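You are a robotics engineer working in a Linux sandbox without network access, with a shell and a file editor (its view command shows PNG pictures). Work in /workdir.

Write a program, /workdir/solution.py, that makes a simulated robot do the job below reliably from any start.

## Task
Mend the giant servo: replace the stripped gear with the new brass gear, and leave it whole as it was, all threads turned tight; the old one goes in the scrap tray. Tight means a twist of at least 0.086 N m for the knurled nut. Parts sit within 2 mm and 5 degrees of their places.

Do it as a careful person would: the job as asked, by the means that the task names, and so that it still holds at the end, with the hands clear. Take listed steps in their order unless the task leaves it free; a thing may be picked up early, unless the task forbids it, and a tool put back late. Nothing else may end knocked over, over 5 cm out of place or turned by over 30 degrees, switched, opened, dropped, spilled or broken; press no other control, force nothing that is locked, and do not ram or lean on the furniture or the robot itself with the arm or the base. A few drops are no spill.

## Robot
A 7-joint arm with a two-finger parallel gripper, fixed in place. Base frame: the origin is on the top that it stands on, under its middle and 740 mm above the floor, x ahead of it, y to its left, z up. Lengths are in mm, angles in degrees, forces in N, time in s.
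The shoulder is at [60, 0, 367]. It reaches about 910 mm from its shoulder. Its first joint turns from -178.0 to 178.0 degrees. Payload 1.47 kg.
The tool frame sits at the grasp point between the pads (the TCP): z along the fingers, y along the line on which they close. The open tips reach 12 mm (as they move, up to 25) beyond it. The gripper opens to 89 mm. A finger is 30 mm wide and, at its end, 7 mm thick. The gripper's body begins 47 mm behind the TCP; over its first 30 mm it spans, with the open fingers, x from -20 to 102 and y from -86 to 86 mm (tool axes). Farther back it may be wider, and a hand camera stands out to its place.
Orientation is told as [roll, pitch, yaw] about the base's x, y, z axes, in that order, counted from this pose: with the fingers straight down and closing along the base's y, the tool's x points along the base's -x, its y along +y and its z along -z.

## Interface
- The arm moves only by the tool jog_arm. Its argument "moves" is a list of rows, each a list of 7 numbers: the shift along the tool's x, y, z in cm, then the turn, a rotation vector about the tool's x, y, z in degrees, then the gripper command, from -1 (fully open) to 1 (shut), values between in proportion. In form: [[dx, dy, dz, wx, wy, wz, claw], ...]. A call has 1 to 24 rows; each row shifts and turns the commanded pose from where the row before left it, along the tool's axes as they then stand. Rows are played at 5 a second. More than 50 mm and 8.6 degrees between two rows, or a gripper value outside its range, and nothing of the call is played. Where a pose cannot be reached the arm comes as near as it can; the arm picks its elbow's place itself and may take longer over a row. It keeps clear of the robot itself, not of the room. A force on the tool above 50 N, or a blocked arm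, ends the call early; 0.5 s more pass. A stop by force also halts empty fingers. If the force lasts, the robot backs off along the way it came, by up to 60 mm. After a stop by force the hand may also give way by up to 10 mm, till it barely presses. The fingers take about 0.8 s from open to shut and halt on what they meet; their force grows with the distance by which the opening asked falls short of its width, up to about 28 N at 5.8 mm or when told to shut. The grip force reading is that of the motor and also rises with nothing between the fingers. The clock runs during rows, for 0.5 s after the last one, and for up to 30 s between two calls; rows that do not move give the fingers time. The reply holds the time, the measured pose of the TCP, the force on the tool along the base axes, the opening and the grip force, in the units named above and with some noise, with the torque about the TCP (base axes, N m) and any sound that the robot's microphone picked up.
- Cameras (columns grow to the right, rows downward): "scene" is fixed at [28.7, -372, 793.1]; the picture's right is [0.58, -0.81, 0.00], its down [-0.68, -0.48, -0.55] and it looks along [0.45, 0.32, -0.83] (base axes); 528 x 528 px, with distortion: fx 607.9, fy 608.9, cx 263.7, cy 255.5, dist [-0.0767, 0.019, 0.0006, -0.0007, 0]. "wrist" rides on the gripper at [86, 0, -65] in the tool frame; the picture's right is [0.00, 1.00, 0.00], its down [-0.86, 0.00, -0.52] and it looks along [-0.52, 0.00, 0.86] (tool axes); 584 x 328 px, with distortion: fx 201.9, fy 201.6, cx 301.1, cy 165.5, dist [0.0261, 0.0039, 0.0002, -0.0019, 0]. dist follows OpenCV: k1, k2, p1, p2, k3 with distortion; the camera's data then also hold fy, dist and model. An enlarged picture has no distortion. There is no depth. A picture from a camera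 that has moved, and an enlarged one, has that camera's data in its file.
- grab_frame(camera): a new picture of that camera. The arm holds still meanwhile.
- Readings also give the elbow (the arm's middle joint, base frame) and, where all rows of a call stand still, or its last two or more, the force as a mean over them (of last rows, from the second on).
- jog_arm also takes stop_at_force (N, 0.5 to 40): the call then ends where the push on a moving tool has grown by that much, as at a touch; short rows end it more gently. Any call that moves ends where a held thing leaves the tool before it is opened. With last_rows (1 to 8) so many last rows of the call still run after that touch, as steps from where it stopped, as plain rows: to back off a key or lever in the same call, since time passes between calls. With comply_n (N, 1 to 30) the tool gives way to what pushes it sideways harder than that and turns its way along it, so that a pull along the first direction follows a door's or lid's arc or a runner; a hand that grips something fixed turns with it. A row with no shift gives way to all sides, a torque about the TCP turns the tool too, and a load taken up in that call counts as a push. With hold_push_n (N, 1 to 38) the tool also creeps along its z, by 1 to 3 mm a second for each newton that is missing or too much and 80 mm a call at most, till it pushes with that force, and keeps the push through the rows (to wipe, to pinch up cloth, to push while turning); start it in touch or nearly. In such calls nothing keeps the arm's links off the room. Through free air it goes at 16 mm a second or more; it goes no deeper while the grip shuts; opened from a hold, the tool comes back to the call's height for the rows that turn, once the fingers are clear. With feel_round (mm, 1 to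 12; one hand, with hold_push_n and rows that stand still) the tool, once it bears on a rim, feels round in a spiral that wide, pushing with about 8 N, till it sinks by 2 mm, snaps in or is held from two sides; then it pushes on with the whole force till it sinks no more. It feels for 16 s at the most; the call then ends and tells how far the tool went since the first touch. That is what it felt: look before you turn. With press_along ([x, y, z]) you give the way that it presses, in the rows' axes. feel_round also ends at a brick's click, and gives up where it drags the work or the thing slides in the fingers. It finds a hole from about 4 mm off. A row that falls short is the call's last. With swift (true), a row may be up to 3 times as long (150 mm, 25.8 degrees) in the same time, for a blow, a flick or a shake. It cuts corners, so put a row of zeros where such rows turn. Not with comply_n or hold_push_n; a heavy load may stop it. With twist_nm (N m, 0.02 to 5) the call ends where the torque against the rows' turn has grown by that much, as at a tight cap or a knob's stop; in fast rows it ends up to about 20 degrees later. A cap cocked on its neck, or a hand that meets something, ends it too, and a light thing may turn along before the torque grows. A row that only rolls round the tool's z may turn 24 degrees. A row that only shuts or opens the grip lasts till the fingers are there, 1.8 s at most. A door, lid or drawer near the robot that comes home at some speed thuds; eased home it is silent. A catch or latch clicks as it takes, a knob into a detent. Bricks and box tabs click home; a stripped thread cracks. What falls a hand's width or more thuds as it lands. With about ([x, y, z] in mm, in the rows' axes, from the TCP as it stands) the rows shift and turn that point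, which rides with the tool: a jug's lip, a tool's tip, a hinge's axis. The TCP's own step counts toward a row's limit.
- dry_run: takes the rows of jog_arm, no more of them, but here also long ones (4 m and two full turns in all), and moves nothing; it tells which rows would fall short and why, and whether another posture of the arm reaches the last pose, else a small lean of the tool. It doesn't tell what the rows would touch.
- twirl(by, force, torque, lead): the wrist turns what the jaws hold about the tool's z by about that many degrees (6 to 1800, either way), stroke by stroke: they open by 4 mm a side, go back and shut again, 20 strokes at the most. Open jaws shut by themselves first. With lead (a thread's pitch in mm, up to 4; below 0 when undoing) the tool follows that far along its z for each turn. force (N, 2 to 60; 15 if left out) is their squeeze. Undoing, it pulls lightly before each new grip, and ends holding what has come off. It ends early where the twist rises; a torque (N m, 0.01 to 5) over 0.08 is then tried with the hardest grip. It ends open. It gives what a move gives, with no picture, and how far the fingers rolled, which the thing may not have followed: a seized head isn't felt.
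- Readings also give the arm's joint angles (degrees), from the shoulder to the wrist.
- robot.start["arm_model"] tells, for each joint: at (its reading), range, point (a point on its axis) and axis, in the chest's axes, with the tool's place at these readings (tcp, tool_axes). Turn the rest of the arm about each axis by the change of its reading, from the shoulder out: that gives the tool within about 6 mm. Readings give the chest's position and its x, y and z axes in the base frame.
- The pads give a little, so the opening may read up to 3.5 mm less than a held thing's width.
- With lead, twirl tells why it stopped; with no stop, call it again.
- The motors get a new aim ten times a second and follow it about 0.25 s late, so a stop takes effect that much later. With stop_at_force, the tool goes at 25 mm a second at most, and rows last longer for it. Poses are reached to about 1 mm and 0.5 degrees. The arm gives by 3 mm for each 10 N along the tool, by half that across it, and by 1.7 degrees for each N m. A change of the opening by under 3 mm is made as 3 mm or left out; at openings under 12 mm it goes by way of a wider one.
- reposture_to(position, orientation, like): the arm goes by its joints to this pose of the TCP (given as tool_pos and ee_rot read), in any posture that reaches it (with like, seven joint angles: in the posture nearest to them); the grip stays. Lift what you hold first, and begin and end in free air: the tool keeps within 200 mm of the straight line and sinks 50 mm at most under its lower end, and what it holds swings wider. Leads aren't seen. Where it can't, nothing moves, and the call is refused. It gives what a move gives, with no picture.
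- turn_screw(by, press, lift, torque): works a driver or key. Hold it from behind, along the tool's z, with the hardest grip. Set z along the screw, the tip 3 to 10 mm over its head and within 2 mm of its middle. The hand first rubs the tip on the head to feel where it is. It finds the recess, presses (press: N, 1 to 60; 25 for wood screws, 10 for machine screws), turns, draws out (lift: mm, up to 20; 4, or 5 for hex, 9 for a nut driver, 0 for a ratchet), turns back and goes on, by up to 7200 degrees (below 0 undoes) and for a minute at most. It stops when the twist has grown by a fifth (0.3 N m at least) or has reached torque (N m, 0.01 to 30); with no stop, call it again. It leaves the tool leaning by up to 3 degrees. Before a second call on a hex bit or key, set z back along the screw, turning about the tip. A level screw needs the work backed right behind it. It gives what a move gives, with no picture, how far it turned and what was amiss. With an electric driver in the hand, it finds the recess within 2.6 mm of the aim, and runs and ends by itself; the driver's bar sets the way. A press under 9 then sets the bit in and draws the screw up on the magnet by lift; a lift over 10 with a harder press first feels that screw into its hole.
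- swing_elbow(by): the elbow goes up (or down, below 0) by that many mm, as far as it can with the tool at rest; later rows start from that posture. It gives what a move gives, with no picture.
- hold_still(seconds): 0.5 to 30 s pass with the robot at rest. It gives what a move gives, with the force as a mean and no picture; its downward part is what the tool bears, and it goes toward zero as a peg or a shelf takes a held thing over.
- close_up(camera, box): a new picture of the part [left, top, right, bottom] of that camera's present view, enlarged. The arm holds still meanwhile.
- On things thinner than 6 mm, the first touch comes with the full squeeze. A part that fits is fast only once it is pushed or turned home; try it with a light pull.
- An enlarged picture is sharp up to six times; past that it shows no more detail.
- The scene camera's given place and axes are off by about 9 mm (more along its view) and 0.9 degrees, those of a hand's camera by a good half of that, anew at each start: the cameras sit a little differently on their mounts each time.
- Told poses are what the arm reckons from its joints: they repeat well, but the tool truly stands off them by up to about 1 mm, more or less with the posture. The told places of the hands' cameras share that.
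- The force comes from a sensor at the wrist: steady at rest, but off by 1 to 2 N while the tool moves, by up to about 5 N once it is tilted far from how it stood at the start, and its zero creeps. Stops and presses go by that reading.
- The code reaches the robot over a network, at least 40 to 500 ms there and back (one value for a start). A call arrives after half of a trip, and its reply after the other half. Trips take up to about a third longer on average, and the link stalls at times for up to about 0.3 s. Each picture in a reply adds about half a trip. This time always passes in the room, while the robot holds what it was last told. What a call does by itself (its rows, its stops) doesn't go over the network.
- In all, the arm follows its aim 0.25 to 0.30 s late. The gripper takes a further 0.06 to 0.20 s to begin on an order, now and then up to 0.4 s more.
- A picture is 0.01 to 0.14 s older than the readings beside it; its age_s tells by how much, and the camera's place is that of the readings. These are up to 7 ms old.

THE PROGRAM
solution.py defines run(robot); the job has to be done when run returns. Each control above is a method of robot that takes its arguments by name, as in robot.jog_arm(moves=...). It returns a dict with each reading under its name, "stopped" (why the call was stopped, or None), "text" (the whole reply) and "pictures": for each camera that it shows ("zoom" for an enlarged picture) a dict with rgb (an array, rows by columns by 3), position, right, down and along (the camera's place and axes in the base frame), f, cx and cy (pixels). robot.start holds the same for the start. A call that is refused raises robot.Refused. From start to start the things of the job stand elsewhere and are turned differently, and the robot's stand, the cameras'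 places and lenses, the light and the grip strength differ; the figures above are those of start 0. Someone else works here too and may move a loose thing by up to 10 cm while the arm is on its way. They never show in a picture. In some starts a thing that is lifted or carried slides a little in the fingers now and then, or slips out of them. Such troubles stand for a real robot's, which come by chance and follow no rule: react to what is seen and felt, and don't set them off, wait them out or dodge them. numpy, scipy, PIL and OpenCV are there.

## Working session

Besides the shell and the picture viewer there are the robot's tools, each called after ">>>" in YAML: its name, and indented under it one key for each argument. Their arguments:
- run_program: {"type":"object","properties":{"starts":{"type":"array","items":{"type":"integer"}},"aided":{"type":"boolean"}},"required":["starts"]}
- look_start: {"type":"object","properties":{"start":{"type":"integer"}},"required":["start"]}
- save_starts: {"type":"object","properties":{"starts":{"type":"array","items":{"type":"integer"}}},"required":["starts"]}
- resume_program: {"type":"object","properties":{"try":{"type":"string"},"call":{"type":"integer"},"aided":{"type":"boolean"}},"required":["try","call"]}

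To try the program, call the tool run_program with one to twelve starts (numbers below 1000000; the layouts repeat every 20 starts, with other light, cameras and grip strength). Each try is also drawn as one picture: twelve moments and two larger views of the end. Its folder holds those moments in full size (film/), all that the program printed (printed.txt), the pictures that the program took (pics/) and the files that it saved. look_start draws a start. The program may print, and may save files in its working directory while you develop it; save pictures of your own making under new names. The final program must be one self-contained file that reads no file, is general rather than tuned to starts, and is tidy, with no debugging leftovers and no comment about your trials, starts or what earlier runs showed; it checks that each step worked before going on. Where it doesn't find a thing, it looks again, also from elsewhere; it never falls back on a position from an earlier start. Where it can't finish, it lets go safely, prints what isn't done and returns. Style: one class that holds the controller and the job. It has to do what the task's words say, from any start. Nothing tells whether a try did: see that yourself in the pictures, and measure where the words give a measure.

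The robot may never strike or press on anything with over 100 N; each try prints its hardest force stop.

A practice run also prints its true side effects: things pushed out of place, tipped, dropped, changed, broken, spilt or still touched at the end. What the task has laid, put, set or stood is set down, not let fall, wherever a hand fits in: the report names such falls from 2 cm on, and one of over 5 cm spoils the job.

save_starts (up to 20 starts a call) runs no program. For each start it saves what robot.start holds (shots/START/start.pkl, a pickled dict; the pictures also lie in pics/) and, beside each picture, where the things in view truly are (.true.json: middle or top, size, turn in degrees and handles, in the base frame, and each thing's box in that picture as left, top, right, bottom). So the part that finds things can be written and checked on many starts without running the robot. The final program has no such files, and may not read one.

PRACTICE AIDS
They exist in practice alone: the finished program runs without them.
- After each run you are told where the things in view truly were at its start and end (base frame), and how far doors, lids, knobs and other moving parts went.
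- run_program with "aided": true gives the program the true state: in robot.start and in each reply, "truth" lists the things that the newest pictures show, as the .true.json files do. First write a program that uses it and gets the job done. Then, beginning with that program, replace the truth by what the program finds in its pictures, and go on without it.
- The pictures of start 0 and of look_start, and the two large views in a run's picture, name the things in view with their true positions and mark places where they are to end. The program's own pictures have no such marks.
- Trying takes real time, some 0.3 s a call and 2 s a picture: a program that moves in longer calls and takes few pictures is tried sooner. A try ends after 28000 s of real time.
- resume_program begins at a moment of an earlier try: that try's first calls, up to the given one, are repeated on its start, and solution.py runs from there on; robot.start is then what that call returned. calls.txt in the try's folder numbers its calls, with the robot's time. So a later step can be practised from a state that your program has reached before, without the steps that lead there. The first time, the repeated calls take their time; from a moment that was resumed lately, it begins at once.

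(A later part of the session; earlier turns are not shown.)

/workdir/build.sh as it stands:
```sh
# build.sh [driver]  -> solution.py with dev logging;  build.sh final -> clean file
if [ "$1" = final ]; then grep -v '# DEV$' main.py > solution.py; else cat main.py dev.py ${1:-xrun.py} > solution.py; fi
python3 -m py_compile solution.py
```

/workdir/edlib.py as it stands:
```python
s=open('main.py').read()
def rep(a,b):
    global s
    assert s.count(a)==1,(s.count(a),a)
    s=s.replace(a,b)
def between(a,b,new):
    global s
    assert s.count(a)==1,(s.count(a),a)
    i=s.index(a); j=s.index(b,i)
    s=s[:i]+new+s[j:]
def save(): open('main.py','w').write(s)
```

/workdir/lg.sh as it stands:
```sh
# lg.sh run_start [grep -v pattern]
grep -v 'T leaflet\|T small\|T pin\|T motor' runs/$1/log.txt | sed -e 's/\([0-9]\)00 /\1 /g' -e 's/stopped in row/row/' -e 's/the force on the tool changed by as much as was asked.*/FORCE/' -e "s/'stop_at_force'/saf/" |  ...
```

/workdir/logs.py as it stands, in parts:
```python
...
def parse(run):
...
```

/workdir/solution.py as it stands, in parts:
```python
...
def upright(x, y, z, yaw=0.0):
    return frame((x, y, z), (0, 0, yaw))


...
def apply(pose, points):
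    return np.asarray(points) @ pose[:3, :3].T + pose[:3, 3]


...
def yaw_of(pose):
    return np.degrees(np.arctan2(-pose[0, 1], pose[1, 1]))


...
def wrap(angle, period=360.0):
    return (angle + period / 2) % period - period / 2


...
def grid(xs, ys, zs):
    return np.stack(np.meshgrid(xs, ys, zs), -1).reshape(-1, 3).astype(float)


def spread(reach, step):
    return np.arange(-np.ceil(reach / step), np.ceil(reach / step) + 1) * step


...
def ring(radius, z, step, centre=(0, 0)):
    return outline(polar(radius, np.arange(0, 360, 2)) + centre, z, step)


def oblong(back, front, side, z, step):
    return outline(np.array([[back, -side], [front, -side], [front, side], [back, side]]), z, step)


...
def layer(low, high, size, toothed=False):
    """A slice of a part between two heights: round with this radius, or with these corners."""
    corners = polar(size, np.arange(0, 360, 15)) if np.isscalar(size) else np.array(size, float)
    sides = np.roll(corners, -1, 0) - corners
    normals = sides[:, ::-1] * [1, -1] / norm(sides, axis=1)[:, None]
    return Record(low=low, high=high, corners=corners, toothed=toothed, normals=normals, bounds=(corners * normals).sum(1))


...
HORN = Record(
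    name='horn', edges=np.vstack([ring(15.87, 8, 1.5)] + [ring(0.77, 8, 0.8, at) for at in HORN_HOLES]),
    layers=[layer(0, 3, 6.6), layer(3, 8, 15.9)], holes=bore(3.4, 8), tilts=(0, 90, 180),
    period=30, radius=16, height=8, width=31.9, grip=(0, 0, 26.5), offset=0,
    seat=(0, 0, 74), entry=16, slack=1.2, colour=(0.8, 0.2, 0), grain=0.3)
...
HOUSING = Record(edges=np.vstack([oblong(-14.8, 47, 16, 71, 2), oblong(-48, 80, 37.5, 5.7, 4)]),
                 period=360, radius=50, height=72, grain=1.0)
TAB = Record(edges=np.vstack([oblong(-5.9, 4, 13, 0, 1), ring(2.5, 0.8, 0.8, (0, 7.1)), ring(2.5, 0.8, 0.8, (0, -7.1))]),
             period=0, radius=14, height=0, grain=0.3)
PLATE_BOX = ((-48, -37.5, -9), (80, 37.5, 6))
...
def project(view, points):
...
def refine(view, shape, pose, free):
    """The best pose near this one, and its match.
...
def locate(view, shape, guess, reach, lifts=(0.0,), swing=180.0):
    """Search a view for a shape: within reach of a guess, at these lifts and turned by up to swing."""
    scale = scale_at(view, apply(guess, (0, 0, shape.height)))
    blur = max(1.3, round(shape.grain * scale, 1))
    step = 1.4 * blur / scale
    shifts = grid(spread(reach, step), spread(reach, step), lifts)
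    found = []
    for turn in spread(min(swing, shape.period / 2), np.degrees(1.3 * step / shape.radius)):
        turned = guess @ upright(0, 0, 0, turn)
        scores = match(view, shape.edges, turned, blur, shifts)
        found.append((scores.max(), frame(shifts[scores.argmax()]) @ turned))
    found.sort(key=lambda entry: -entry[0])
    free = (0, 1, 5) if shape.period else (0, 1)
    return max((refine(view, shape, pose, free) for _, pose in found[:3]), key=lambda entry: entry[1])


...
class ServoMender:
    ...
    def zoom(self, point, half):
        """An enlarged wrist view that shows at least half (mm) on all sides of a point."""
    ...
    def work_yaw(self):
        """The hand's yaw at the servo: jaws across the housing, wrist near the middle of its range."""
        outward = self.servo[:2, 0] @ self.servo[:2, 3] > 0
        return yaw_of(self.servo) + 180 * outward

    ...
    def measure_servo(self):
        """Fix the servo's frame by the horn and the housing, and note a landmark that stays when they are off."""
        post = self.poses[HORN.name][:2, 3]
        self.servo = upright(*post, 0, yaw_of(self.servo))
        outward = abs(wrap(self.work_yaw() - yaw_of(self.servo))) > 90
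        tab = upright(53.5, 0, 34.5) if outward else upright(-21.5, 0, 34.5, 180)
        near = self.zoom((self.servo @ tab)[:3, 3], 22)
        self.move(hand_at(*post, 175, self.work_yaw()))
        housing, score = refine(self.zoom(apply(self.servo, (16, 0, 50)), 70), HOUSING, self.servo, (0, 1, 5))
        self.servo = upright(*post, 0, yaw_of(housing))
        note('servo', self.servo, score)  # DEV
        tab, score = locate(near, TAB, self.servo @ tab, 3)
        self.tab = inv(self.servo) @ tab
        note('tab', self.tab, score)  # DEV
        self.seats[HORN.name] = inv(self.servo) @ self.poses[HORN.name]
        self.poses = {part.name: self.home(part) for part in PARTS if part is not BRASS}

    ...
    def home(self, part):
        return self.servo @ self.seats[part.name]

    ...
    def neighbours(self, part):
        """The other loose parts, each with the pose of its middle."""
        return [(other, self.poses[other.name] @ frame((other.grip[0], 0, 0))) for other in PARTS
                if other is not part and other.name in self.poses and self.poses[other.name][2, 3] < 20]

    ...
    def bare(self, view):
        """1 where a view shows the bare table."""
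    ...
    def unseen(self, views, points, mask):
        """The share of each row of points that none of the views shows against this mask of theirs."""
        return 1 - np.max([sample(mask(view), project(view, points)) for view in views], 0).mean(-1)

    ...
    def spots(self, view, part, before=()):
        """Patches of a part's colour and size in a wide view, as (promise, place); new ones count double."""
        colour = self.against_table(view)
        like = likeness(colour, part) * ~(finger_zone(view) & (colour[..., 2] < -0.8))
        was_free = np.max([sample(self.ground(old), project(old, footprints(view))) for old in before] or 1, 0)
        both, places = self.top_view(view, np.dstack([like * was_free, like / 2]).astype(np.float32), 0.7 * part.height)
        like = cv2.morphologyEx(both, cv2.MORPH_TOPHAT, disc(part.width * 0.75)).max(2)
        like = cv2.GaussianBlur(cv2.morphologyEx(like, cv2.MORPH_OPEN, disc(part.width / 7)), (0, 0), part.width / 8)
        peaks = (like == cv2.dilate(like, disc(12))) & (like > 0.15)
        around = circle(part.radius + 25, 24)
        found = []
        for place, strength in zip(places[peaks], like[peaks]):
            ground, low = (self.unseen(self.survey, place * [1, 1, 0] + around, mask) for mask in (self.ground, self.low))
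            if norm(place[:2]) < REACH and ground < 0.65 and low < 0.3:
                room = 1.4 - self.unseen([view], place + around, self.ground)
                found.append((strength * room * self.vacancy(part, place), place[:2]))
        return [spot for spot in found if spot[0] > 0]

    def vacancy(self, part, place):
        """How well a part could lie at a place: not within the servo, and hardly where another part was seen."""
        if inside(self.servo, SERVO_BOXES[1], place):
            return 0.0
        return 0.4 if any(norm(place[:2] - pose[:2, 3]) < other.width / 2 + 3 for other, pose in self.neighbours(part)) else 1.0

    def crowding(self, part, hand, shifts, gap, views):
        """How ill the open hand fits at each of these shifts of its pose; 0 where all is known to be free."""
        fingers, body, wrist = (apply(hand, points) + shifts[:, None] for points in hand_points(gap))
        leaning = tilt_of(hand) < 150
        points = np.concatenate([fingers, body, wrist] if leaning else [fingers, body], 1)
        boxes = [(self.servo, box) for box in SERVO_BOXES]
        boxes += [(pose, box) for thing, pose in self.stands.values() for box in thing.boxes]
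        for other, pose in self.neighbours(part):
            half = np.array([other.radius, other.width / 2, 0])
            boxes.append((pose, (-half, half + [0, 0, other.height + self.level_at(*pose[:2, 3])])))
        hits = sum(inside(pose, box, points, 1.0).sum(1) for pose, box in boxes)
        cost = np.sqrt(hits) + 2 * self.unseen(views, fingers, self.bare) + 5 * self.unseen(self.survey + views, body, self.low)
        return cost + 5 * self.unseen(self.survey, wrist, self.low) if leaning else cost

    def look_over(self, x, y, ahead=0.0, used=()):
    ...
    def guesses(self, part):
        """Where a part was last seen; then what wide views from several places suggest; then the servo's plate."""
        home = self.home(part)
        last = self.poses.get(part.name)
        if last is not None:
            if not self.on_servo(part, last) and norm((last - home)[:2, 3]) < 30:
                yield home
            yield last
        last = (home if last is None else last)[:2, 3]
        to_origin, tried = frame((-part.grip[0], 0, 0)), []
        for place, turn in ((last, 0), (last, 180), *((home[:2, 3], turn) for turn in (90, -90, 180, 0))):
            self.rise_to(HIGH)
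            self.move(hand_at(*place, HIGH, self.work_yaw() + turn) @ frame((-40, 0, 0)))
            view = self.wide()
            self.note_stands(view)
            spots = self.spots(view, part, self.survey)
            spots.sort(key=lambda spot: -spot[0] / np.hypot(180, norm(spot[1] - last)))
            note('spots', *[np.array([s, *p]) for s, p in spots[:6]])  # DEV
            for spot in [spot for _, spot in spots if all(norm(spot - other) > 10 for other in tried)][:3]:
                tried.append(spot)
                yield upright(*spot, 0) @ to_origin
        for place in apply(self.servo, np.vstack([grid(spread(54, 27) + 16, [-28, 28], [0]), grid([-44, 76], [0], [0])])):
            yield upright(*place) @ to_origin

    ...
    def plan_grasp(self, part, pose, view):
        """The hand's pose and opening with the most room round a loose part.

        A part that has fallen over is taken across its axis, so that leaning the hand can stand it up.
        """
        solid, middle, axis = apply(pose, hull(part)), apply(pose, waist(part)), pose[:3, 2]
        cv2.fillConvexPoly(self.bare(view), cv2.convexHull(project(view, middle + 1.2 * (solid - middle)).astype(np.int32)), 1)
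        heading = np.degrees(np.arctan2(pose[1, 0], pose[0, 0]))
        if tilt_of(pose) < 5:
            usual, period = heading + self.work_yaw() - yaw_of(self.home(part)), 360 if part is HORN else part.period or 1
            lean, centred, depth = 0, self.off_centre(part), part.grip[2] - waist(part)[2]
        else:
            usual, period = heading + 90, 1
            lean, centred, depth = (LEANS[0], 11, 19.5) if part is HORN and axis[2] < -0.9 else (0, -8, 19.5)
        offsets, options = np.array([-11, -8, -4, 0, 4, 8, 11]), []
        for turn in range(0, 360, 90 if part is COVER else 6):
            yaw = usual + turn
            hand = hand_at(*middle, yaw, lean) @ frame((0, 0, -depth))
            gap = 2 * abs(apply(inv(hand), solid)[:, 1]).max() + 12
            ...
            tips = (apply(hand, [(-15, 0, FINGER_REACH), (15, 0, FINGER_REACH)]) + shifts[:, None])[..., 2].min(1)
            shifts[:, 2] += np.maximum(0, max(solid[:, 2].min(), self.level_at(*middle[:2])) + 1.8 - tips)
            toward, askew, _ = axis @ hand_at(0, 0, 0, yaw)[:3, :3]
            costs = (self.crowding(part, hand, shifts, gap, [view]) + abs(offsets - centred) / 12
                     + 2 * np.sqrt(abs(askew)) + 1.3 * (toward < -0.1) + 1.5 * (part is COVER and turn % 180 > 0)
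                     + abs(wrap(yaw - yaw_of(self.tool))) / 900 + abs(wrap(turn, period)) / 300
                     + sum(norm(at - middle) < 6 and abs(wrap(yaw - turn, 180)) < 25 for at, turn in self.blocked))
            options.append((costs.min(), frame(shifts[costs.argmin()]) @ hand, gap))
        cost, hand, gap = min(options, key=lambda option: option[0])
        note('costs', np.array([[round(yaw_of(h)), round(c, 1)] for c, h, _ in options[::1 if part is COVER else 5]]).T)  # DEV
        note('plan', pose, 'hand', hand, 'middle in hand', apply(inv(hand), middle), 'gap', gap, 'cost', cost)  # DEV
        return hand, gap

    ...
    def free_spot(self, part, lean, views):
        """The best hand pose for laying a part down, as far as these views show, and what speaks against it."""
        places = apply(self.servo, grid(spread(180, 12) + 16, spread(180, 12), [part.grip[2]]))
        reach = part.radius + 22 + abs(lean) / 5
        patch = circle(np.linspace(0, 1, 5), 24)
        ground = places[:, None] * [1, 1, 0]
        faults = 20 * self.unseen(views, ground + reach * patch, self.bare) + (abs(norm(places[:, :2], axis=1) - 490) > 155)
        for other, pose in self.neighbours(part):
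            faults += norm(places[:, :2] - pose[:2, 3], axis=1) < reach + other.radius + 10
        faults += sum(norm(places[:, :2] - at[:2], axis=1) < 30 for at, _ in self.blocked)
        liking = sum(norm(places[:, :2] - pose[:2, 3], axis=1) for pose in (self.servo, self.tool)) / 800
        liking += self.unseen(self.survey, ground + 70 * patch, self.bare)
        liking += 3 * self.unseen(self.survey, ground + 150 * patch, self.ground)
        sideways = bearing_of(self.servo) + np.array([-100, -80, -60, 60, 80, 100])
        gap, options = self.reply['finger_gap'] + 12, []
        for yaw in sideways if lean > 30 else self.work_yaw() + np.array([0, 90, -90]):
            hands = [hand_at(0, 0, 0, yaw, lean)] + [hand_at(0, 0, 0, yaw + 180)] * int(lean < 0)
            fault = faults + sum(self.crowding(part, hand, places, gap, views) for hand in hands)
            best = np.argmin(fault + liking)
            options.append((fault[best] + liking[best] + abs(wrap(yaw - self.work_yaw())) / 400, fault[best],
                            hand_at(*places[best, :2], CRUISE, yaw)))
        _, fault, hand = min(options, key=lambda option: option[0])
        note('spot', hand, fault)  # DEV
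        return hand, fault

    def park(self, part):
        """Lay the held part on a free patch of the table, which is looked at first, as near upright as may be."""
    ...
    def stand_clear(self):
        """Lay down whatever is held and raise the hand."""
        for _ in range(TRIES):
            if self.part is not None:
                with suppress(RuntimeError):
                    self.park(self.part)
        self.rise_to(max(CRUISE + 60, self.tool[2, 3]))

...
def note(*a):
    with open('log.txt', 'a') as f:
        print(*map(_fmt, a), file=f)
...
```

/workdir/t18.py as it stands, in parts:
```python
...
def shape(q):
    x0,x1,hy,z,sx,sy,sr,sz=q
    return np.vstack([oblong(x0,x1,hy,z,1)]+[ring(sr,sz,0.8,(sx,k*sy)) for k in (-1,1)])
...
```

```bash
cd /workdir && sed -n 478,520p runs/038_start91/log.txt | cut -c1-230; grep -n "T round servo horn" runs/038_start54/log.txt | cut -c1-120 | sed -n 5,40p
```

```text
    #267 444.900 jog 1  [429.0, -50.3, 123.5] [-0.3, -0.5, -179.4] F [-0.2, -0.7, 0.0] Tz 0.000 gap 45.200 0.100 J7 -3.300 E 651.200   
    #268 445.800 jog 1  [429.2, -50.8, 135.3] [-0.3, -0.5, -179.4] F [-0.1, -0.6, 0.2] Tz 0.020 gap 45.200 0.100 J7 -5.200 E 653.900   
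    #269 448.700 jog 11  [523.7, 69.6, 134.5] [0.1, 0.5, 90.7] F [-0.3, -0.4, -0.1] Tz 0.000 gap 45.200 0.100 J7 104.500 E 626.900   
    #270 close_up wrist real 538 
examine horn [524.93 68.13 0.00 | -0.3 t0.0] 0.842 lie [524.97 68.09 0.00 | -0.0 t0.0] 1.069
colour 1.123
    #271 452.200 jog 6  [525.5, 68.4, 135.0] [-0.2, 0.0, 135.9] F [-0.4, -0.8, 0.0] Tz 0.000 gap 45.200 0.000 J7 62.400 E 625.100   
    #272 close_up wrist real 543 
stood [524.87, 68.08, 0.52] 0 2
=== pick horn
    #273 grab_frame wrist real 544 
stands scrap tray [424.38 150.71 0.00 | 180.0 t0.0] pin board [221.88 -42.79 0.00 | 180.0 t0.0]
costs [[180.0, -150.0, -120.0, -90.0, -60.0, -30.0, 0.0, 30.0, 60.0, 90.0, 120.0, 150.0], [0.0, 0.7, 0.8, 0.7, 1.0, 1.0, 0.8, 2.8, 0.6, 1.3, 1.2, 0.1]]
plan [524.87 68.08 0.00 | -0.3 t0.0] hand [524.87 68.08 26.80 | 179.7 t180.0] middle in hand [0.0, 0.0, 21.3] gap 43.800 cost 0.049
    #274 454.900 jog 6  [523.5, 68.3, 135.0] [-0.1, 0.0, 179.7] F [-0.3, -0.8, 0.0] Tz 0.010 gap 45.200 0.100 J7 22.100 E 623.100   
    #275 459.100 jog 18 {'stop_at_force': 6} [525.2, 68.3, 46.6] [0.0, -0.1, 179.6] F [-0.5, -0.8, 0.2] Tz 0.010 gap 45.200 0.100 J7 30.600 E 577.900   
    #276 close_up wrist real 549 
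near [525.26 68.36 0.00 | -0.3 t0.0] 0.859
    #277 460.700 jog 3 {'stop_at_force': 4} [524.5, 68.8, 32.5] [0.0, 0.0, 179.6] F [-0.2, -1.0, -0.1] Tz 0.010 gap 45.200 0.100 J7 31.600 E 571.200   
    #278 461.800 jog 2 {'stop_at_force': 4} [525.3, 69.0, 27.2] [0.0, -0.1, 179.6] F [-0.4, -0.8, 0.1] Tz 0.000 gap 45.200 0.000 J7 31.900 E 567.100   
    #279 463.100 jog 1  [525.3, 68.9, 27.2] [0.0, 0.0, 179.6] F [-0.16, -0.75, 0.01] Tz 0.000 gap 32.000 27.800 J7 32.000 E 567.100   
        T round servo horn [526.0, 69.0, 4.0] -1.000 1
    #280 464.300 jog 3  [525.1, 69.3, 38.8] [0.0, 0.0, 179.6] F [-0.2, -0.9, 0.1] Tz 0.000 gap 32.000 27.500 J7 31.200 E 573.900   
        T round servo horn [526.0, 69.0, 16.0] -1.000 1
    #281 465.800 jog 4  [524.6, 69.7, 134.9] [0.0, -0.1, 179.6] F [-0.4, -0.9, 0.1] Tz 0.010 gap 32.000 27.500 J7 22.500 E 622.000   
        T round servo horn [525.0, 69.0, 112.0] -1.000 1
    #282 close_up wrist real 554 
        T round servo horn [526.0, 69.0, 112.0] -1.000 1
in hand horn was [-0.41, 0.0, 27.2] now [-0.61, -0.04, 27.2] yaw 0.357 0.686 full [-1.26, -0.09, 27.81] [0.66, -0.33, 0.33] 0.727
    #283 467.900 jog 5  [413.7, -51.4, 135.2] [0.2, -0.2, 179.6] F [-0.3, -0.4, 0.0] Tz 0.000 gap 31.300 28.400 J7 -5.200 E 658.000   
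        T round servo horn [414.0, -52.0, 111.0] -13.000 0
    #284 close_up wrist real 558 
resight [0.07, -0.15] 0.797
    #285 close_up wrist real 559 
        T round servo horn [414.0, -53.0, 111.0] -13.000 0
in hand horn was [-0.61, -0.04, 27.2] now [-0.16, -0.04, 27.2] yaw 17.558 0.709 full [-1.12, 0.01, 28.14] [-0.0, -0.28, 0.04] 0.800
    #286 469.800 jog 3 {'stop_at_force': 4} [413.1, -51.4, 122.4] [-0.1, 0.0, 162.6] F [-0.2, -0.4, -0.2] Tz 0.020 gap 31.300 27.800 J7 13.500 E 653.900   
        T round servo horn [414.0, -52.0, 98.0] -30.000 0
    #287 470.900 hol 0 {'seconds': 0.5} [413.2, -51.4, 122.5] [-0.1, 0.0, 162.7] F [-0.17, -0.48, -0.03] Tz 0.010 gap 31.300 28.300 J7 13.400 E 653.900   
    #288 471.800 jog 1 {'stop_at_force': 4} [413.3, -51.5, 120.3] [-0.1, 0.0, 162.1] F [0.0, -0.6, 0.3] Tz 0.020 gap 31.300 27.600 J7 14.400 E 653.900   
        T round servo horn [414.0, -52.0, 96.0] -30.000 0
    #289 472.900 hol 0 {'seconds': 0.5} [413.3, -51.4, 120.4] [-0.1, 0.0, 162.2] F [-0.09, -0.54, 0.21] Tz 0.020 gap 31.300 27.500 J7 14.400 E 654.100   
    #290 473.800 jog 1 {'stop_at_force': 4} [413.0, -51.4, 119.3] [-0.1, 0.0, 162.2] F [0.1, -0.6, 0.1] Tz 0.020 gap 31.300 28.000 J7 14.600 E 653.000   
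171:        T round servo horn [458.0, -212.0, 4.0] -73.000 0
197:        T round servo horn [457.0, -213.0, 16.0] -73.000 0
199:        T round servo horn [456.0, -212.0, 112.0] -73.000 0
204:        T round servo horn [451.0, -214.0, 113.0] -64.000 0
208:        T round servo horn [479.0, -242.0, 112.0] -63.000 0
212:        T round servo horn [478.0, -242.0, 11.0] -63.000 0
214:        T round servo horn [479.0, -242.0, 4.0] -63.000 0
532:        T round servo horn [478.0, -242.0, 4.0] -61.000 1
534:        T round servo horn [478.0, -242.0, 16.0] -61.000 1
536:        T round servo horn [478.0, -242.0, 112.0] -61.000 1
540:        T round servo horn [469.0, -400.0, 112.0] -75.000 1
542:        T round servo horn [467.0, -401.0, 113.0] -75.000 1
545:        T round servo horn [468.0, -401.0, 113.0] -75.000 1
548:        T round servo horn [468.0, -400.0, 100.0] -75.000 1
551:        T round servo horn [468.0, -401.0, 97.0] -75.000 1
553:        T round servo horn [468.0, -400.0, 97.0] -75.000 1
555:        T round servo horn [468.0, -401.0, 97.0] -75.000 1
558:        T round servo horn [468.0, -401.0, 96.0] -75.000 1
561:        T round servo horn [468.0, -400.0, 96.0] -75.000 1
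565:        T round servo horn [469.0, -400.0, 84.0] -75.000 1
569:        T round servo horn [469.0, -400.0, 78.0] -75.000 1
575:        T round servo horn [469.0, -400.0, 78.0] -75.000 0
742:        T round servo horn [469.0, -400.0, 78.0] -76.000 0
```

```bash
cd /workdir && python3 - <<'E'
from edlib import *
rep("""    return max((refine(view, shape, pose, free) for _, pose in found[:3]), key=lambda entry: entry[1])
""", """    pose, score = max((refine(view, shape, pose, free) for _, pose in found[:3]), key=lambda entry: entry[1])
    turn = yaw_of(inv(guess) @ pose)
    return pose @ upright(0, 0, 0, wrap(turn, shape.period or 360) - turn), score
""")
save()
E
bash build.sh final; wc -l solution.py; python3 -m pyflakes solution.py 2>&1 | head; awk 'length>120 {print FILENAME": "FNR": "length}' solution.py; grep -n "note(" solution.py | head; bash lg.sh 038_start34 200 | grep -n -B12 -A3 SETBACK | cut -c1-220 | head -90
```

```text
1357 solution.py
python3.13: No module named pyflakes
solution.py: 128: 123
solution.py: 217: 121
solution.py: 825: 122
solution.py: 835: 128
solution.py: 848: 128
solution.py: 882: 122
solution.py: 986: 127
solution.py: 989: 122
solution.py: 1105: 124
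425-    #243 close_up wrist real 455 
426-stood [509.97, -330.04, 1.06] 0 2
427-=== pick gear cover
428-    #244 grab_frame wrist real 455 
429-stands scrap tray [623.16 -266.37 0.00 | 135.0 t0.0] pin board [340.03 -257.00 0.00 | 135.0 t0.0]
430-costs [[-135.0, -45.0, 45.0, 135.0], [0.3, 5.5, 4.4, 5.4]]
431-plan [509.97 -330.04 0.00 | 45.2 t0.0] hand [521.25 -318.69 29.00 | -134.8 t180.0] middle in hand [-0.0, 0.0, 16.5] gap 44.0 cost 0.349
432-    #245 373.6 jog 16  [522.1, -316.8, 134.4] [-0.1, 0.0, -134.6] F [0.4, -0.8, -0.5] Tz 0.0 gap 44.8 0.0 J7 -75.2 E 585.9   
433-    #246 377.1 jog 14 {saf: 6} [520.5, -318.3, 65.1] [-0.1, 0.0, -134.8] F [0.1, -0.3, -0.5] Tz 0.0 gap 44.8 0.0 J7 -74.3 E 553.8   
434-        T gear cover [565.0, -348.0, 14.0] 47.0 0
435-    #247 close_up wrist real 462 
436-near [505.10 -332.00 0.00 | 46.4 t0.0] 0.109
437:SETBACK the gear cover is not where it was seen
438-    #248 378.4 jog 3  [520.6, -318.2, 134.9] [-0.1, 0.0, -134.8] F [0.2, -0.6, -0.7] Tz 0.0 gap 44.8 0.1 J7 -75.3 E 587.0   
439-    #249 383.4 jog 22  [521.4, -317.6, 135.1] [0.0, -0.2, 44.8] F [0.2, -0.4, -0.3] Tz 0.010 gap 44.8 0.0 J7 86.9 E 580.1   
440-    #250 close_up wrist real 466 
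--
518-        T gear cover [480.0, -412.0, 61.0] -45.0 3
519-    #291 472.2 jog 8 {'hold_push_n': 30, 'comply_n': 2} [483.3, -413.7, 97.4] [0.1, -3.3, 134.7] F [-0.25, 0.39, 28.86] Tz 0.030 gap 18.5 3.0 J7 -3.3 E 543.0   
520-    #292 474.4 jog 8 {'hold_push_n': 34, 'comply_n': 2} [483.1, -414.2, 97.2] [-0.1, -3.3, 134.7] F [1.27, -0.96, 33.1] Tz -0.010 gap 18.8 3.0 J7 -3.5 E 543.0   
521-        T output gear [468.0, -400.0, 64.0] -23.0 0
522-    #293 476.6 jog 8 {'hold_push_n': 2, 'comply_n': 1} [480.5, -410.8, 98.9] [0.1, -4.3, 134.5] F [3.63, -3.59, 8.12] Tz 0.0 gap 17.5 0.1 J7 -3.1 E 544.1   
523-        T output gear [468.0, -400.0, 65.0] -23.0 1
524-        T gear cover [480.0, -412.0, 62.0] -45.0 2
525-    #294 477.5 jog 2  [479.1, -408.5, 99.3] [0.1, -4.3, 134.5] F [0.6, -0.7, -0.4] Tz 0.0 gap 20.8 0.0 J7 -3.0 E 547.0  row 2: the held thing left the tool; the commanded pose is now the measured one 
526-        T output gear [468.0, -400.0, 65.0] -23.0 0
527-    #295 478.7 jog 3  [480.7, -410.6, 103.3] [0.1, -4.2, 134.5] F [0.7, -0.4, -0.6] Tz 0.0 gap 20.8 0.0 J7 -3.0 E 547.0   
528-    #296 479.9 jog 1  [480.7, -410.6, 103.2] [0.1, -4.2, 134.5] F [0.69, -0.4, -0.62] Tz 0.010 gap 44.8 0.0 J7 -3.0 E 547.0   
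529-    #297 480.7 jog 1  [480.5, -410.6, 122.2] [0.1, -4.3, 134.5] F [0.4, -0.5, -0.5] Tz 0.010 gap 44.8 0.0 J7 -2.9 E 554.7   
530:SETBACK the gear cover did not snap home
531-    #298 481.4 jog 1  [480.5, -410.3, 135.2] [0.1, -4.2, 134.5] F [0.5, -0.5, -0.3] Tz 0.010 gap 44.8 0.2 J7 -2.8 E 561.0   
532-    #299 482.2 jog 1  [480.9, -411.0, 135.4] [0.1, 0.0, 135.1] F [0.4, -0.5, -0.3] Tz 0.010 gap 44.8 0.0 J7 -3.5 E 571.0   
533-    #3 483.4 jog 3 {saf: 6} [480.2, -410.1, 122.7] [0.1, -0.1, 135.1] F [0.2, -0.4, -0.4] Tz 0.0 gap 44.8 0.1 J7 -3.7 E 566.0   
```

```bash
cd /workdir && bash lg.sh 038_start34 200 | sed -n 484,590p | grep -v "close_up\|grab_frame" | cut -c1-190
```

```text
    #272 443.0 hol 0 {'seconds': 0.5} [479.8, -409.7, 98.9] [0.0, 0.0, 135.0] F [0.48, -0.76, -0.58] Tz 0.0 gap 32.8 27.3 J7 -3.8 E 556.0   
        T gear cover [479.0, -411.0, 84.0] -45.0 0
    #273 444.0 jog 1 {saf: 4} [479.6, -410.8, 98.2] [0.1, 0.5, 135.1] F [0.5, -0.8, -0.7] Tz -0.010 gap 32.8 27.7 J7 -3.9 E 556.0   
        T gear cover [478.0, -412.0, 84.0] -45.0 0
    #274 445.0 hol 0 {'seconds': 0.5} [479.7, -410.9, 98.4] [0.1, 0.5, 135.0] F [0.52, -0.72, -0.7] Tz 0.0 gap 32.8 27.9 J7 -3.9 E 556.0   
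    #275 445.8 jog 1 {saf: 4} [480.0, -409.4, 97.3] [0.1, 0.5, 135.1] F [0.6, -0.5, -0.5] Tz 0.0 gap 32.8 28.1 J7 -3.7 E 556.0   
        T gear cover [479.0, -410.0, 83.0] -45.0 0
    #276 446.9 hol 0 {'seconds': 0.5} [480.0, -409.5, 97.4] [0.1, 0.5, 135.0] F [0.66, -0.53, -0.48] Tz 0.0 gap 32.8 28.2 J7 -3.8 E 556.0   
    #277 447.6 jog 1 {saf: 4} [479.8, -409.9, 97.4] [-0.1, 0.0, 135.5] F [0.6, -0.7, -0.4] Tz 0.010 gap 32.8 27.7 J7 -4.3 E 555.0   
        T gear cover [478.0, -411.0, 83.0] -45.0 0
    #278 448.7 hol 0 {'seconds': 0.5} [479.8, -409.9, 97.5] [0.0, 0.0, 135.5] F [0.61, -0.65, -0.38] Tz 0.010 gap 32.8 27.9 J7 -4.3 E 555.0   
aim [-0.01, 0.19, 23.4] yaw 0.371
    #279 451.9 jog 15 {saf: 3} [479.7, -410.7, 79.4] [-0.1, 0.0, 135.5] F [0.0, -0.6, 0.3] Tz 0.0 gap 32.8 27.9 J7 -4.6 E 545.9  row 13: FORCE
        T output gear [468.0, -400.0, 65.0] -24.0 1
        T gear cover [479.0, -411.0, 65.0] -45.0 0
down [-0.11, -0.61, 5.3]
    #280 457.7 jog 8 {'hold_push_n': 5, 'feel_round': 2} [480.9, -411.0, 76.8] [-0.4, -0.4, 135.8] F [-0.73, -0.13, 4.34] Tz -0.010 gap 32.8 27.9 J7 -5.0 E 543.0 {'the tool went since the fi
        T output gear [468.0, -400.0, 65.0] -24.0 0
        T gear cover [480.0, -412.0, 62.0] -44.0 1
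    #281 458.9 jog 3 {saf: 5} [481.0, -411.1, 76.8] [-0.4, -0.4, 135.8] F [0.0, -0.9, 0.3] Tz -0.010 gap 32.8 28.5 J7 -5.1 E 543.0  row 3: FORCE
down [1.19, -1.01, 2.7]
on servo gear cover [468.66 -399.90 47.80 | -44.2 t0.0] 0.651 rel [-0.33 0.17 1.80 | 0.7 t0.0]
    #283 460.0 jog 1  [481.0, -411.2, 76.7] [-0.4, -0.4, 135.8] F [0.36, -0.96, -0.03] Tz 0.0 gap 45.2 0.1 J7 -5.1 E 543.0   
        T gear cover [480.0, -412.0, 62.0] -45.0 2
    #284 461.0 jog 2  [480.1, -410.0, 122.5] [-0.4, -0.5, 135.8] F [0.2, -0.4, -0.4] Tz 0.010 gap 45.2 0.0 J7 -4.6 E 565.1   
on servo gear cover [469.72 -401.25 49.00 | -44.7 t0.0] 0.579 rel [1.37 -0.03 3.00 | 0.2 t0.0]
    #286 462.5 jog 1  [482.6, -412.1, 125.0] [-0.2, 0.1, 135.3] F [0.3, -0.6, -0.2] Tz 0.010 gap 21.2 0.1 J7 -4.0 E 565.0   
    #287 464.1 jog 5 {saf: 4} [481.4, -412.4, 103.3] [0.3, -0.1, 134.8] F [0.2, -0.9, -0.1] Tz 0.0 gap 21.2 0.1 J7 -3.4 E 554.9   
    #288 465.7 jog 9 {saf: 3} [481.8, -412.7, 98.8] [0.3, -0.1, 134.8] F [0.1, -0.6, 0.5] Tz 0.010 gap 21.2 0.1 J7 -3.5 E 552.9  row 5: FORCE
    #289 467.9 jog 8 {'hold_push_n': 14, 'comply_n': 2} [482.1, -412.9, 98.3] [0.2, -0.7, 134.8] F [-1.61, 1.05, 11.92] Tz 0.0 gap 21.2 0.3 J7 -3.5 E 550.9   
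        T output gear [468.0, -400.0, 64.0] -24.0 0
    #290 470.1 jog 8 {'hold_push_n': 22, 'comply_n': 2} [482.9, -413.3, 97.6] [0.3, -2.5, 134.7] F [-0.84, 0.89, 20.52] Tz -0.020 gap 22.0 2.1 J7 -3.2 E 546.1   
        T gear cover [480.0, -412.0, 61.0] -45.0 3
    #291 472.2 jog 8 {'hold_push_n': 30, 'comply_n': 2} [483.3, -413.7, 97.4] [0.1, -3.3, 134.7] F [-0.25, 0.39, 28.86] Tz 0.030 gap 18.5 3.0 J7 -3.3 E 543.0   
    #292 474.4 jog 8 {'hold_push_n': 34, 'comply_n': 2} [483.1, -414.2, 97.2] [-0.1, -3.3, 134.7] F [1.27, -0.96, 33.1] Tz -0.010 gap 18.8 3.0 J7 -3.5 E 543.0   
        T output gear [468.0, -400.0, 64.0] -23.0 0
    #293 476.6 jog 8 {'hold_push_n': 2, 'comply_n': 1} [480.5, -410.8, 98.9] [0.1, -4.3, 134.5] F [3.63, -3.59, 8.12] Tz 0.0 gap 17.5 0.1 J7 -3.1 E 544.1   
        T output gear [468.0, -400.0, 65.0] -23.0 1
        T gear cover [480.0, -412.0, 62.0] -45.0 2
    #294 477.5 jog 2  [479.1, -408.5, 99.3] [0.1, -4.3, 134.5] F [0.6, -0.7, -0.4] Tz 0.0 gap 20.8 0.0 J7 -3.0 E 547.0  row 2: the held thing left the tool; the commanded pose is now the mea
        T output gear [468.0, -400.0, 65.0] -23.0 0
    #295 478.7 jog 3  [480.7, -410.6, 103.3] [0.1, -4.2, 134.5] F [0.7, -0.4, -0.6] Tz 0.0 gap 20.8 0.0 J7 -3.0 E 547.0   
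    #296 479.9 jog 1  [480.7, -410.6, 103.2] [0.1, -4.2, 134.5] F [0.69, -0.4, -0.62] Tz 0.010 gap 44.8 0.0 J7 -3.0 E 547.0   
    #297 480.7 jog 1  [480.5, -410.6, 122.2] [0.1, -4.3, 134.5] F [0.4, -0.5, -0.5] Tz 0.010 gap 44.8 0.0 J7 -2.9 E 554.7   
SETBACK the gear cover did not snap home
    #298 481.4 jog 1  [480.5, -410.3, 135.2] [0.1, -4.2, 134.5] F [0.5, -0.5, -0.3] Tz 0.010 gap 44.8 0.2 J7 -2.8 E 561.0   
    #299 482.2 jog 1  [480.9, -411.0, 135.4] [0.1, 0.0, 135.1] F [0.4, -0.5, -0.3] Tz 0.010 gap 44.8 0.0 J7 -3.5 E 571.0   
    #3 483.4 jog 3 {saf: 6} [480.2, -410.1, 122.7] [0.1, -0.1, 135.1] F [0.2, -0.4, -0.4] Tz 0.0 gap 44.8 0.1 J7 -3.7 E 566.0   
resight [0.27, 0.33] 0.717
on servo gear cover [470.03 -401.22 49.00 | -44.9 t0.0] 0.641 rel [1.61 -0.22 3.00 | 0.1 t0.0]
=== pick gear cover
    #303 485.9 jog 8 {saf: 4} [480.0, -409.9, 83.4] [0.1, -0.1, 135.0] F [0.2, -0.6, -0.2] Tz 0.010 gap 44.8 0.1 J7 -4.1 E 548.1   
    #304 486.9 jog 2 {saf: 4} [480.6, -409.9, 78.5] [-0.4, 0.1, 135.0] F [0.4, -0.6, -0.4] Tz 0.010 gap 44.8 0.2 J7 -4.6 E 545.1   
    #305 488.1 jog 1  [480.6, -410.0, 78.6] [-0.4, 0.1, 135.0] F [-0.16, -0.76, 0.01] Tz 0.020 gap 32.8 27.7 J7 -4.6 E 545.1   
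        T gear cover [480.0, -411.0, 62.0] -45.0 2
    #306 489.7 jog 5  [481.2, -409.9, 103.4] [-0.4, 0.1, 135.0] F [0.5, -0.5, -0.2] Tz 0.0 gap 32.8 27.9 J7 -4.3 E 557.0   
        T output gear [468.0, -400.0, 65.0] -20.0 0
        T gear cover [481.0, -411.0, 87.0] -45.0 2
    #307 490.6 jog 2  [481.0, -409.8, 134.8] [-0.4, 0.1, 135.0] F [0.5, -0.7, -0.6] Tz 0.0 gap 32.8 27.8 J7 -4.0 E 571.0   
        T gear cover [480.0, -411.0, 118.0] -45.0 2
in hand gear cover was [-16.02, 0.12, 30.07] now [-14.8, 0.0, 30.07] yaw 0.020 0.673 full [-16.55, -0.13, 30.81] [0.23, -1.37, 0.17] 0.767
    #309 491.6 jog 1  [478.9, -409.4, 137.9] [-0.4, 0.1, 135.0] F [0.4, -0.6, -0.4] Tz 0.0 gap 32.8 28.3 J7 -4.0 E 573.0   
        T gear cover [479.0, -411.0, 121.0] -45.0 2
resight [-0.17, -0.01] 0.758
        T gear cover [479.0, -411.0, 122.0] -45.0 2
in hand gear cover was [-14.8, 0.0, 30.07] now [-14.83, -0.01, 30.07] yaw 0.004 0.677 full [-16.57, -0.16, 30.83] [0.28, -1.34, 0.16] 0.767
    #312 493.9 jog 7 {saf: 4} [479.4, -409.5, 103.6] [-0.4, 0.1, 135.0] F [0.5, -0.3, -0.2] Tz 0.0 gap 32.8 28.1 J7 -4.5 E 558.0   
        T gear cover [479.0, -411.0, 87.0] -45.0 2
    #313 495.0 hol 0 {'seconds': 0.5} [479.3, -409.4, 103.7] [-0.4, 0.1, 135.0] F [0.5, -0.29, -0.18] Tz 0.0 gap 32.8 27.7 J7 -4.5 E 558.0   
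    #314 495.8 jog 1 {saf: 4} [479.4, -409.6, 100.5] [-0.4, 0.1, 135.0] F [0.3, -0.7, -0.3] Tz 0.0 gap 32.8 28.4 J7 -4.5 E 556.8   
        T gear cover [479.0, -411.0, 84.0] -45.0 2
    #315 496.8 hol 0 {'seconds': 0.5} [479.4, -409.5, 100.5] [-0.4, 0.1, 135.0] F [0.4, -0.7, -0.3] Tz 0.0 gap 32.8 27.7 J7 -4.5 E 556.8   
    #316 497.8 jog 1 {saf: 4} [479.9, -409.2, 100.3] [-0.4, 0.1, 134.5] F [0.6, -0.4, -0.4] Tz 0.010 gap 32.8 27.9 J7 -4.1 E 556.2   
        T gear cover [480.0, -411.0, 84.0] -46.0 2
    #317 498.8 hol 0 {'seconds': 0.5} [479.7, -409.3, 100.5] [-0.4, 0.1, 134.5] F [0.68, -0.32, -0.61] Tz 0.010 gap 32.8 27.6 J7 -4.1 E 557.0   
        T gear cover [479.0, -411.0, 84.0] -46.0 2
aim [0.3, 0.05, 24.4] yaw -0.406
    #318 502.1 jog 15 {saf: 3} [480.1, -409.2, 80.1] [-0.4, 0.1, 134.5] F [0.4, -0.4, 0.5] Tz 0.010 gap 32.8 28.3 J7 -4.3 E 547.1  row 14: FORCE
        T output gear [469.0, -400.0, 65.0] -22.0 0
        T gear cover [480.0, -410.0, 64.0] -46.0 2
down [0.7, 0.15, 4.0]
    #319 509.1 jog 8 {'hold_push_n': 5, 'feel_round': 2} [479.9, -410.3, 77.9] [-0.3, 0.6, 135.1] F [-0.14, 0.35, 4.35] Tz -0.010 gap 32.8 28.1 J7 -4.9 E 546.2 {'the tool went since the firs
        T output gear [468.0, -400.0, 65.0] -21.0 0
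        T gear cover [480.0, -412.0, 61.0] -45.0 2
    #320 510.4 jog 3 {saf: 5} [480.0, -410.2, 77.9] [-0.3, 0.7, 135.2] F [0.2, -0.2, 0.9] Tz 0.010 gap 32.8 27.9 J7 -4.9 E 546.2  row 3: FORCE
        T gear cover [480.0, -412.0, 61.0] -45.0 1
down [0.6, -0.85, 1.8]
    #321 511.8 jog 1  [480.0, -410.2, 77.8] [-0.3, 0.7, 135.2] F [0.43, -0.41, -0.05] Tz 0.010 gap 45.2 0.0 J7 -4.9 E 546.2   
        T gear cover [480.0, -412.0, 61.0] -45.0 0
    #322 512.8 jog 2  [479.7, -410.1, 122.2] [-0.3, 0.5, 135.2] F [0.1, -0.6, -0.5] Tz 0.0 gap 45.2 0.0 J7 -4.5 E 567.1   
on servo gear cover [468.82 -400.11 46.20 | -45.1 t0.0] 0.675 rel [0.09 -0.16 0.20 | -0.1 t0.0]
    #324 514.3 jog 1  [482.3, -411.8, 125.9] [-0.1, -0.2, 135.2] F [0.6, -0.4, -0.4] Tz 0.010 gap 21.2 0.0 J7 -4.1 E 564.8   
    #325 515.9 jog 5 {saf: 4} [482.7, -411.6, 102.9] [0.1, 0.3, 134.7] F [0.7, -0.6, -0.2] Tz 0.010 gap 21.2 0.0 J7 -3.8 E 555.8   
    #326 517.5 jog 8 {saf: 3} [482.3, -411.2, 97.5] [0.1, 0.3, 134.8] F [0.3, -0.5, 0.1] Tz 0.010 gap 21.2 0.0 J7 -3.9 E 553.0  row 6: FORCE
    #327 519.7 jog 8 {'hold_push_n': 14, 'comply_n': 2} [482.6, -411.4, 97.1] [0.2, -0.1, 134.8] F [-1.9, 1.67, 12.29] Tz 0.010 gap 21.2 0.6 J7 -3.7 E 551.9   
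    #328 521.9 jog 8 {'hold_push_n': 22, 'comply_n': 2} [482.8, -411.1, 95.7] [0.1, -0.3, 134.8] F [-1.59, 1.8, 20.46] Tz 0.0 gap 22.0 1.4 J7 -3.8 E 551.0 {'heard': 'snap'}  
        T gear cover [480.0, -411.0, 60.0] -45.0 0
    #329 524.1 jog 8 {'hold_push_n': 2, 'comply_n': 1} [480.4, -408.7, 96.5] [0.1, -1.0, 134.8] F [2.21, -2.13, 5.08] Tz 0.010 gap 21.2 0.8 J7 -3.8 E 552.2   
    #330 525.1 jog 2  [479.5, -407.9, 97.8] [0.1, -1.0, 134.8] F [0.7, -0.9, -0.1] Tz 0.010 gap 21.2 0.1 J7 -3.8 E 554.1   
```

```bash
cd /workdir && python3 - <<'E'
from edlib import *
rep("""    return Record(low=low, high=high, corners=corners, toothed=toothed, normals=normals, bounds=(corners * normals).sum(1))
""", """    bounds = (corners * normals).sum(1)
    return Record(low=low, high=high, corners=corners, toothed=toothed, normals=normals, bounds=bounds)
""")
rep("""TAB = Record(edges=np.vstack([oblong(-5.9, 4, 13, 0, 1), ring(2.5, 0.8, 0.8, (0, 7.1)), ring(2.5, 0.8, 0.8, (0, -7.1))]),
""", """TAB = Record(edges=np.vstack([oblong(-5.9, 4, 13, 0, 1)] + [ring(2.5, 0.8, 0.8, (0, y)) for y in (7.1, -7.1)]),
""")
rep("""            ground, low = (self.unseen(self.survey, place * [1, 1, 0] + around, mask) for mask in (self.ground, self.low))
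""", """            below = place * [1, 1, 0] + around
            ground, low = (self.unseen(self.survey, below, mask) for mask in (self.ground, self.low))
""")
rep("""        return 0.4 if any(norm(place[:2] - pose[:2, 3]) < other.width / 2 + 3 for other, pose in self.neighbours(part)) else 1.0
""", """        taken = any(norm(place[:2] - pose[:2, 3]) < other.width / 2 + 3 for other, pose in self.neighbours(part))
        return 0.4 if taken else 1.0
""")
rep("""        cost = np.sqrt(hits) + 2 * self.unseen(views, fingers, self.bare) + 5 * self.unseen(self.survey + views, body, self.low)
""", """        cost = np.sqrt(hits) + 2 * self.unseen(views, fingers, self.bare)
        cost += 5 * self.unseen(self.survey + views, body, self.low)
""")
rep("""        for place in apply(self.servo, np.vstack([grid(spread(54, 27) + 16, [-28, 28], [0]), grid([-44, 76], [0], [0])])):
""", """        plate = np.vstack([grid(spread(54, 27) + 16, [-28, 28], [0]), grid([-44, 76], [0], [0])])
        for place in apply(self.servo, plate):
""")
rep("""        cv2.fillConvexPoly(self.bare(view), cv2.convexHull(project(view, middle + 1.2 * (solid - middle)).astype(np.int32)), 1)
""", """        silhouette = cv2.convexHull(project(view, middle + 1.2 * (solid - middle)).astype(np.int32))
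        cv2.fillConvexPoly(self.bare(view), silhouette, 1)
""")
rep("""            usual, period = heading + self.work_yaw() - yaw_of(self.home(part)), 360 if part is HORN else part.period or 1
""", """            usual = heading + self.work_yaw() - yaw_of(self.home(part))
            period = 360 if part is HORN else part.period or 1
""")
rep("""        faults = 20 * self.unseen(views, ground + reach * patch, self.bare) + (abs(norm(places[:, :2], axis=1) - 490) > 155)
""", """        faults = 20 * self.unseen(views, ground + reach * patch, self.bare)
        faults += abs(norm(places[:, :2], axis=1) - 490) > 155
""")
rep("""        cost, hand, gap = min(options, key=lambda option: option[0])
""", """        _, hand, gap = min(options, key=lambda option: option[0])
""")
rep("""'gap', gap, 'cost', cost)  # DEV""", """'gap', gap, 'cost', _)  # DEV""")
rep("""        housing, score = refine(self.zoom(apply(self.servo, (16, 0, 50)), 70), HOUSING, self.servo, (0, 1, 5))
        self.servo = upright(*post, 0, yaw_of(housing))
        note('servo', self.servo, score)  # DEV
        tab, score = locate(near, TAB, self.servo @ tab, 3)
        self.tab = inv(self.servo) @ tab
        note('tab', self.tab, score)  # DEV
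""", """        housing, _ = refine(self.zoom(apply(self.servo, (16, 0, 50)), 70), HOUSING, self.servo, (0, 1, 5))
        self.servo = upright(*post, 0, yaw_of(housing))
        note('servo', self.servo, _)  # DEV
        tab, _ = locate(near, TAB, self.servo @ tab, 3)
        self.tab = inv(self.servo) @ tab
        note('tab', self.tab, _)  # DEV
""")
rep("""                with suppress(RuntimeError):
                    self.park(self.part)""", """                with suppress(RuntimeError, self.robot.Refused):
                    self.park(self.part)""")
save()
E
bash build.sh final; awk 'length>120 {print FILENAME": "FNR": "length}' solution.py
python3 - <<'E'
import ast
src=open('/workdir/solution.py').read(); t=ast.parse(src)
for f in ast.walk(t):
    if isinstance(f,ast.FunctionDef):
        st={n.id for n in ast.walk(f) if isinstance(n,ast.Name) and isinstance(n.ctx,ast.Store)}|{a.arg for a in f.args.args}
        ld={n.id for n in ast.walk(f) if isinstance(n,ast.Name) and isinstance(n.ctx,ast.Load)}
        u=st-ld-{'_','self'}
        if u: print(f.name,u)
import re
for f in ast.walk(t):
    if isinstance(f,ast.FunctionDef) and len(re.findall(r'\b'+f.name+r'\b',src))<2: print('unused fn',f.name)
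for n in t.body:
    if isinstance(n,ast.Assign):
        for x in n.targets:
            if len(re.findall(r'\b'+x.id+r'\b',src))<2: print('unused const',x.id)
E
grep -h "^servo\|^tab " runs/038_*/log.txt | cut -c1-80
```

```text
unused fn __init__
servo [399.88 396.11 0.00 | 45.2 t0.0] 0.635
tab [53.31 -0.05 34.50 | -0.0 t0.0] 0.796
servo [614.03 46.74 0.00 | -0.4 t0.0] 0.646
tab [53.51 0.47 34.50 | -0.0 t0.0] 0.778
servo [463.69 -152.99 0.00 | 0.1 t0.0] 0.648
tab [53.34 0.05 34.50 | 0.0 t0.0] 0.825
servo [49.44 -614.56 0.00 | -90.5 t0.0] 0.666
tab [53.42 0.18 34.50 | 0.0 t0.0] 0.831
servo [468.99 -400.17 0.00 | -45.0 t0.0] 0.640
tab [53.51 -0.03 34.50 | -0.0 t0.0] 0.770
servo [365.32 -151.69 0.00 | -0.0 t0.0] 0.633
tab [53.32 -0.08 34.50 | 0.0 t0.0] 0.788
servo [48.58 -615.02 0.00 | -89.5 t0.0] 0.648
tab [53.28 -0.05 34.50 | 0.0 t0.0] 0.821
servo [467.61 -399.93 0.00 | -44.7 t0.0] 0.638
tab [53.14 0.04 34.50 | 0.0 t0.0] 0.764
servo [48.34 -613.06 0.00 | -90.3 t0.0] 0.641
tab [53.38 0.07 34.50 | 0.0 t0.0] 0.771
servo [364.53 -152.09 0.00 | -0.2 t0.0] 0.605
tab [53.06 -0.07 34.50 | -0.0 t0.0] 0.733
servo [412.90 -52.35 0.00 | 0.4 t0.0] 0.627
tab [52.96 0.12 34.50 | 0.0 t0.0] 0.803
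servo [49.24 -614.33 0.00 | -90.0 t0.0] 0.647
tab [53.49 -0.00 34.50 | -0.0 t0.0] 0.781
```

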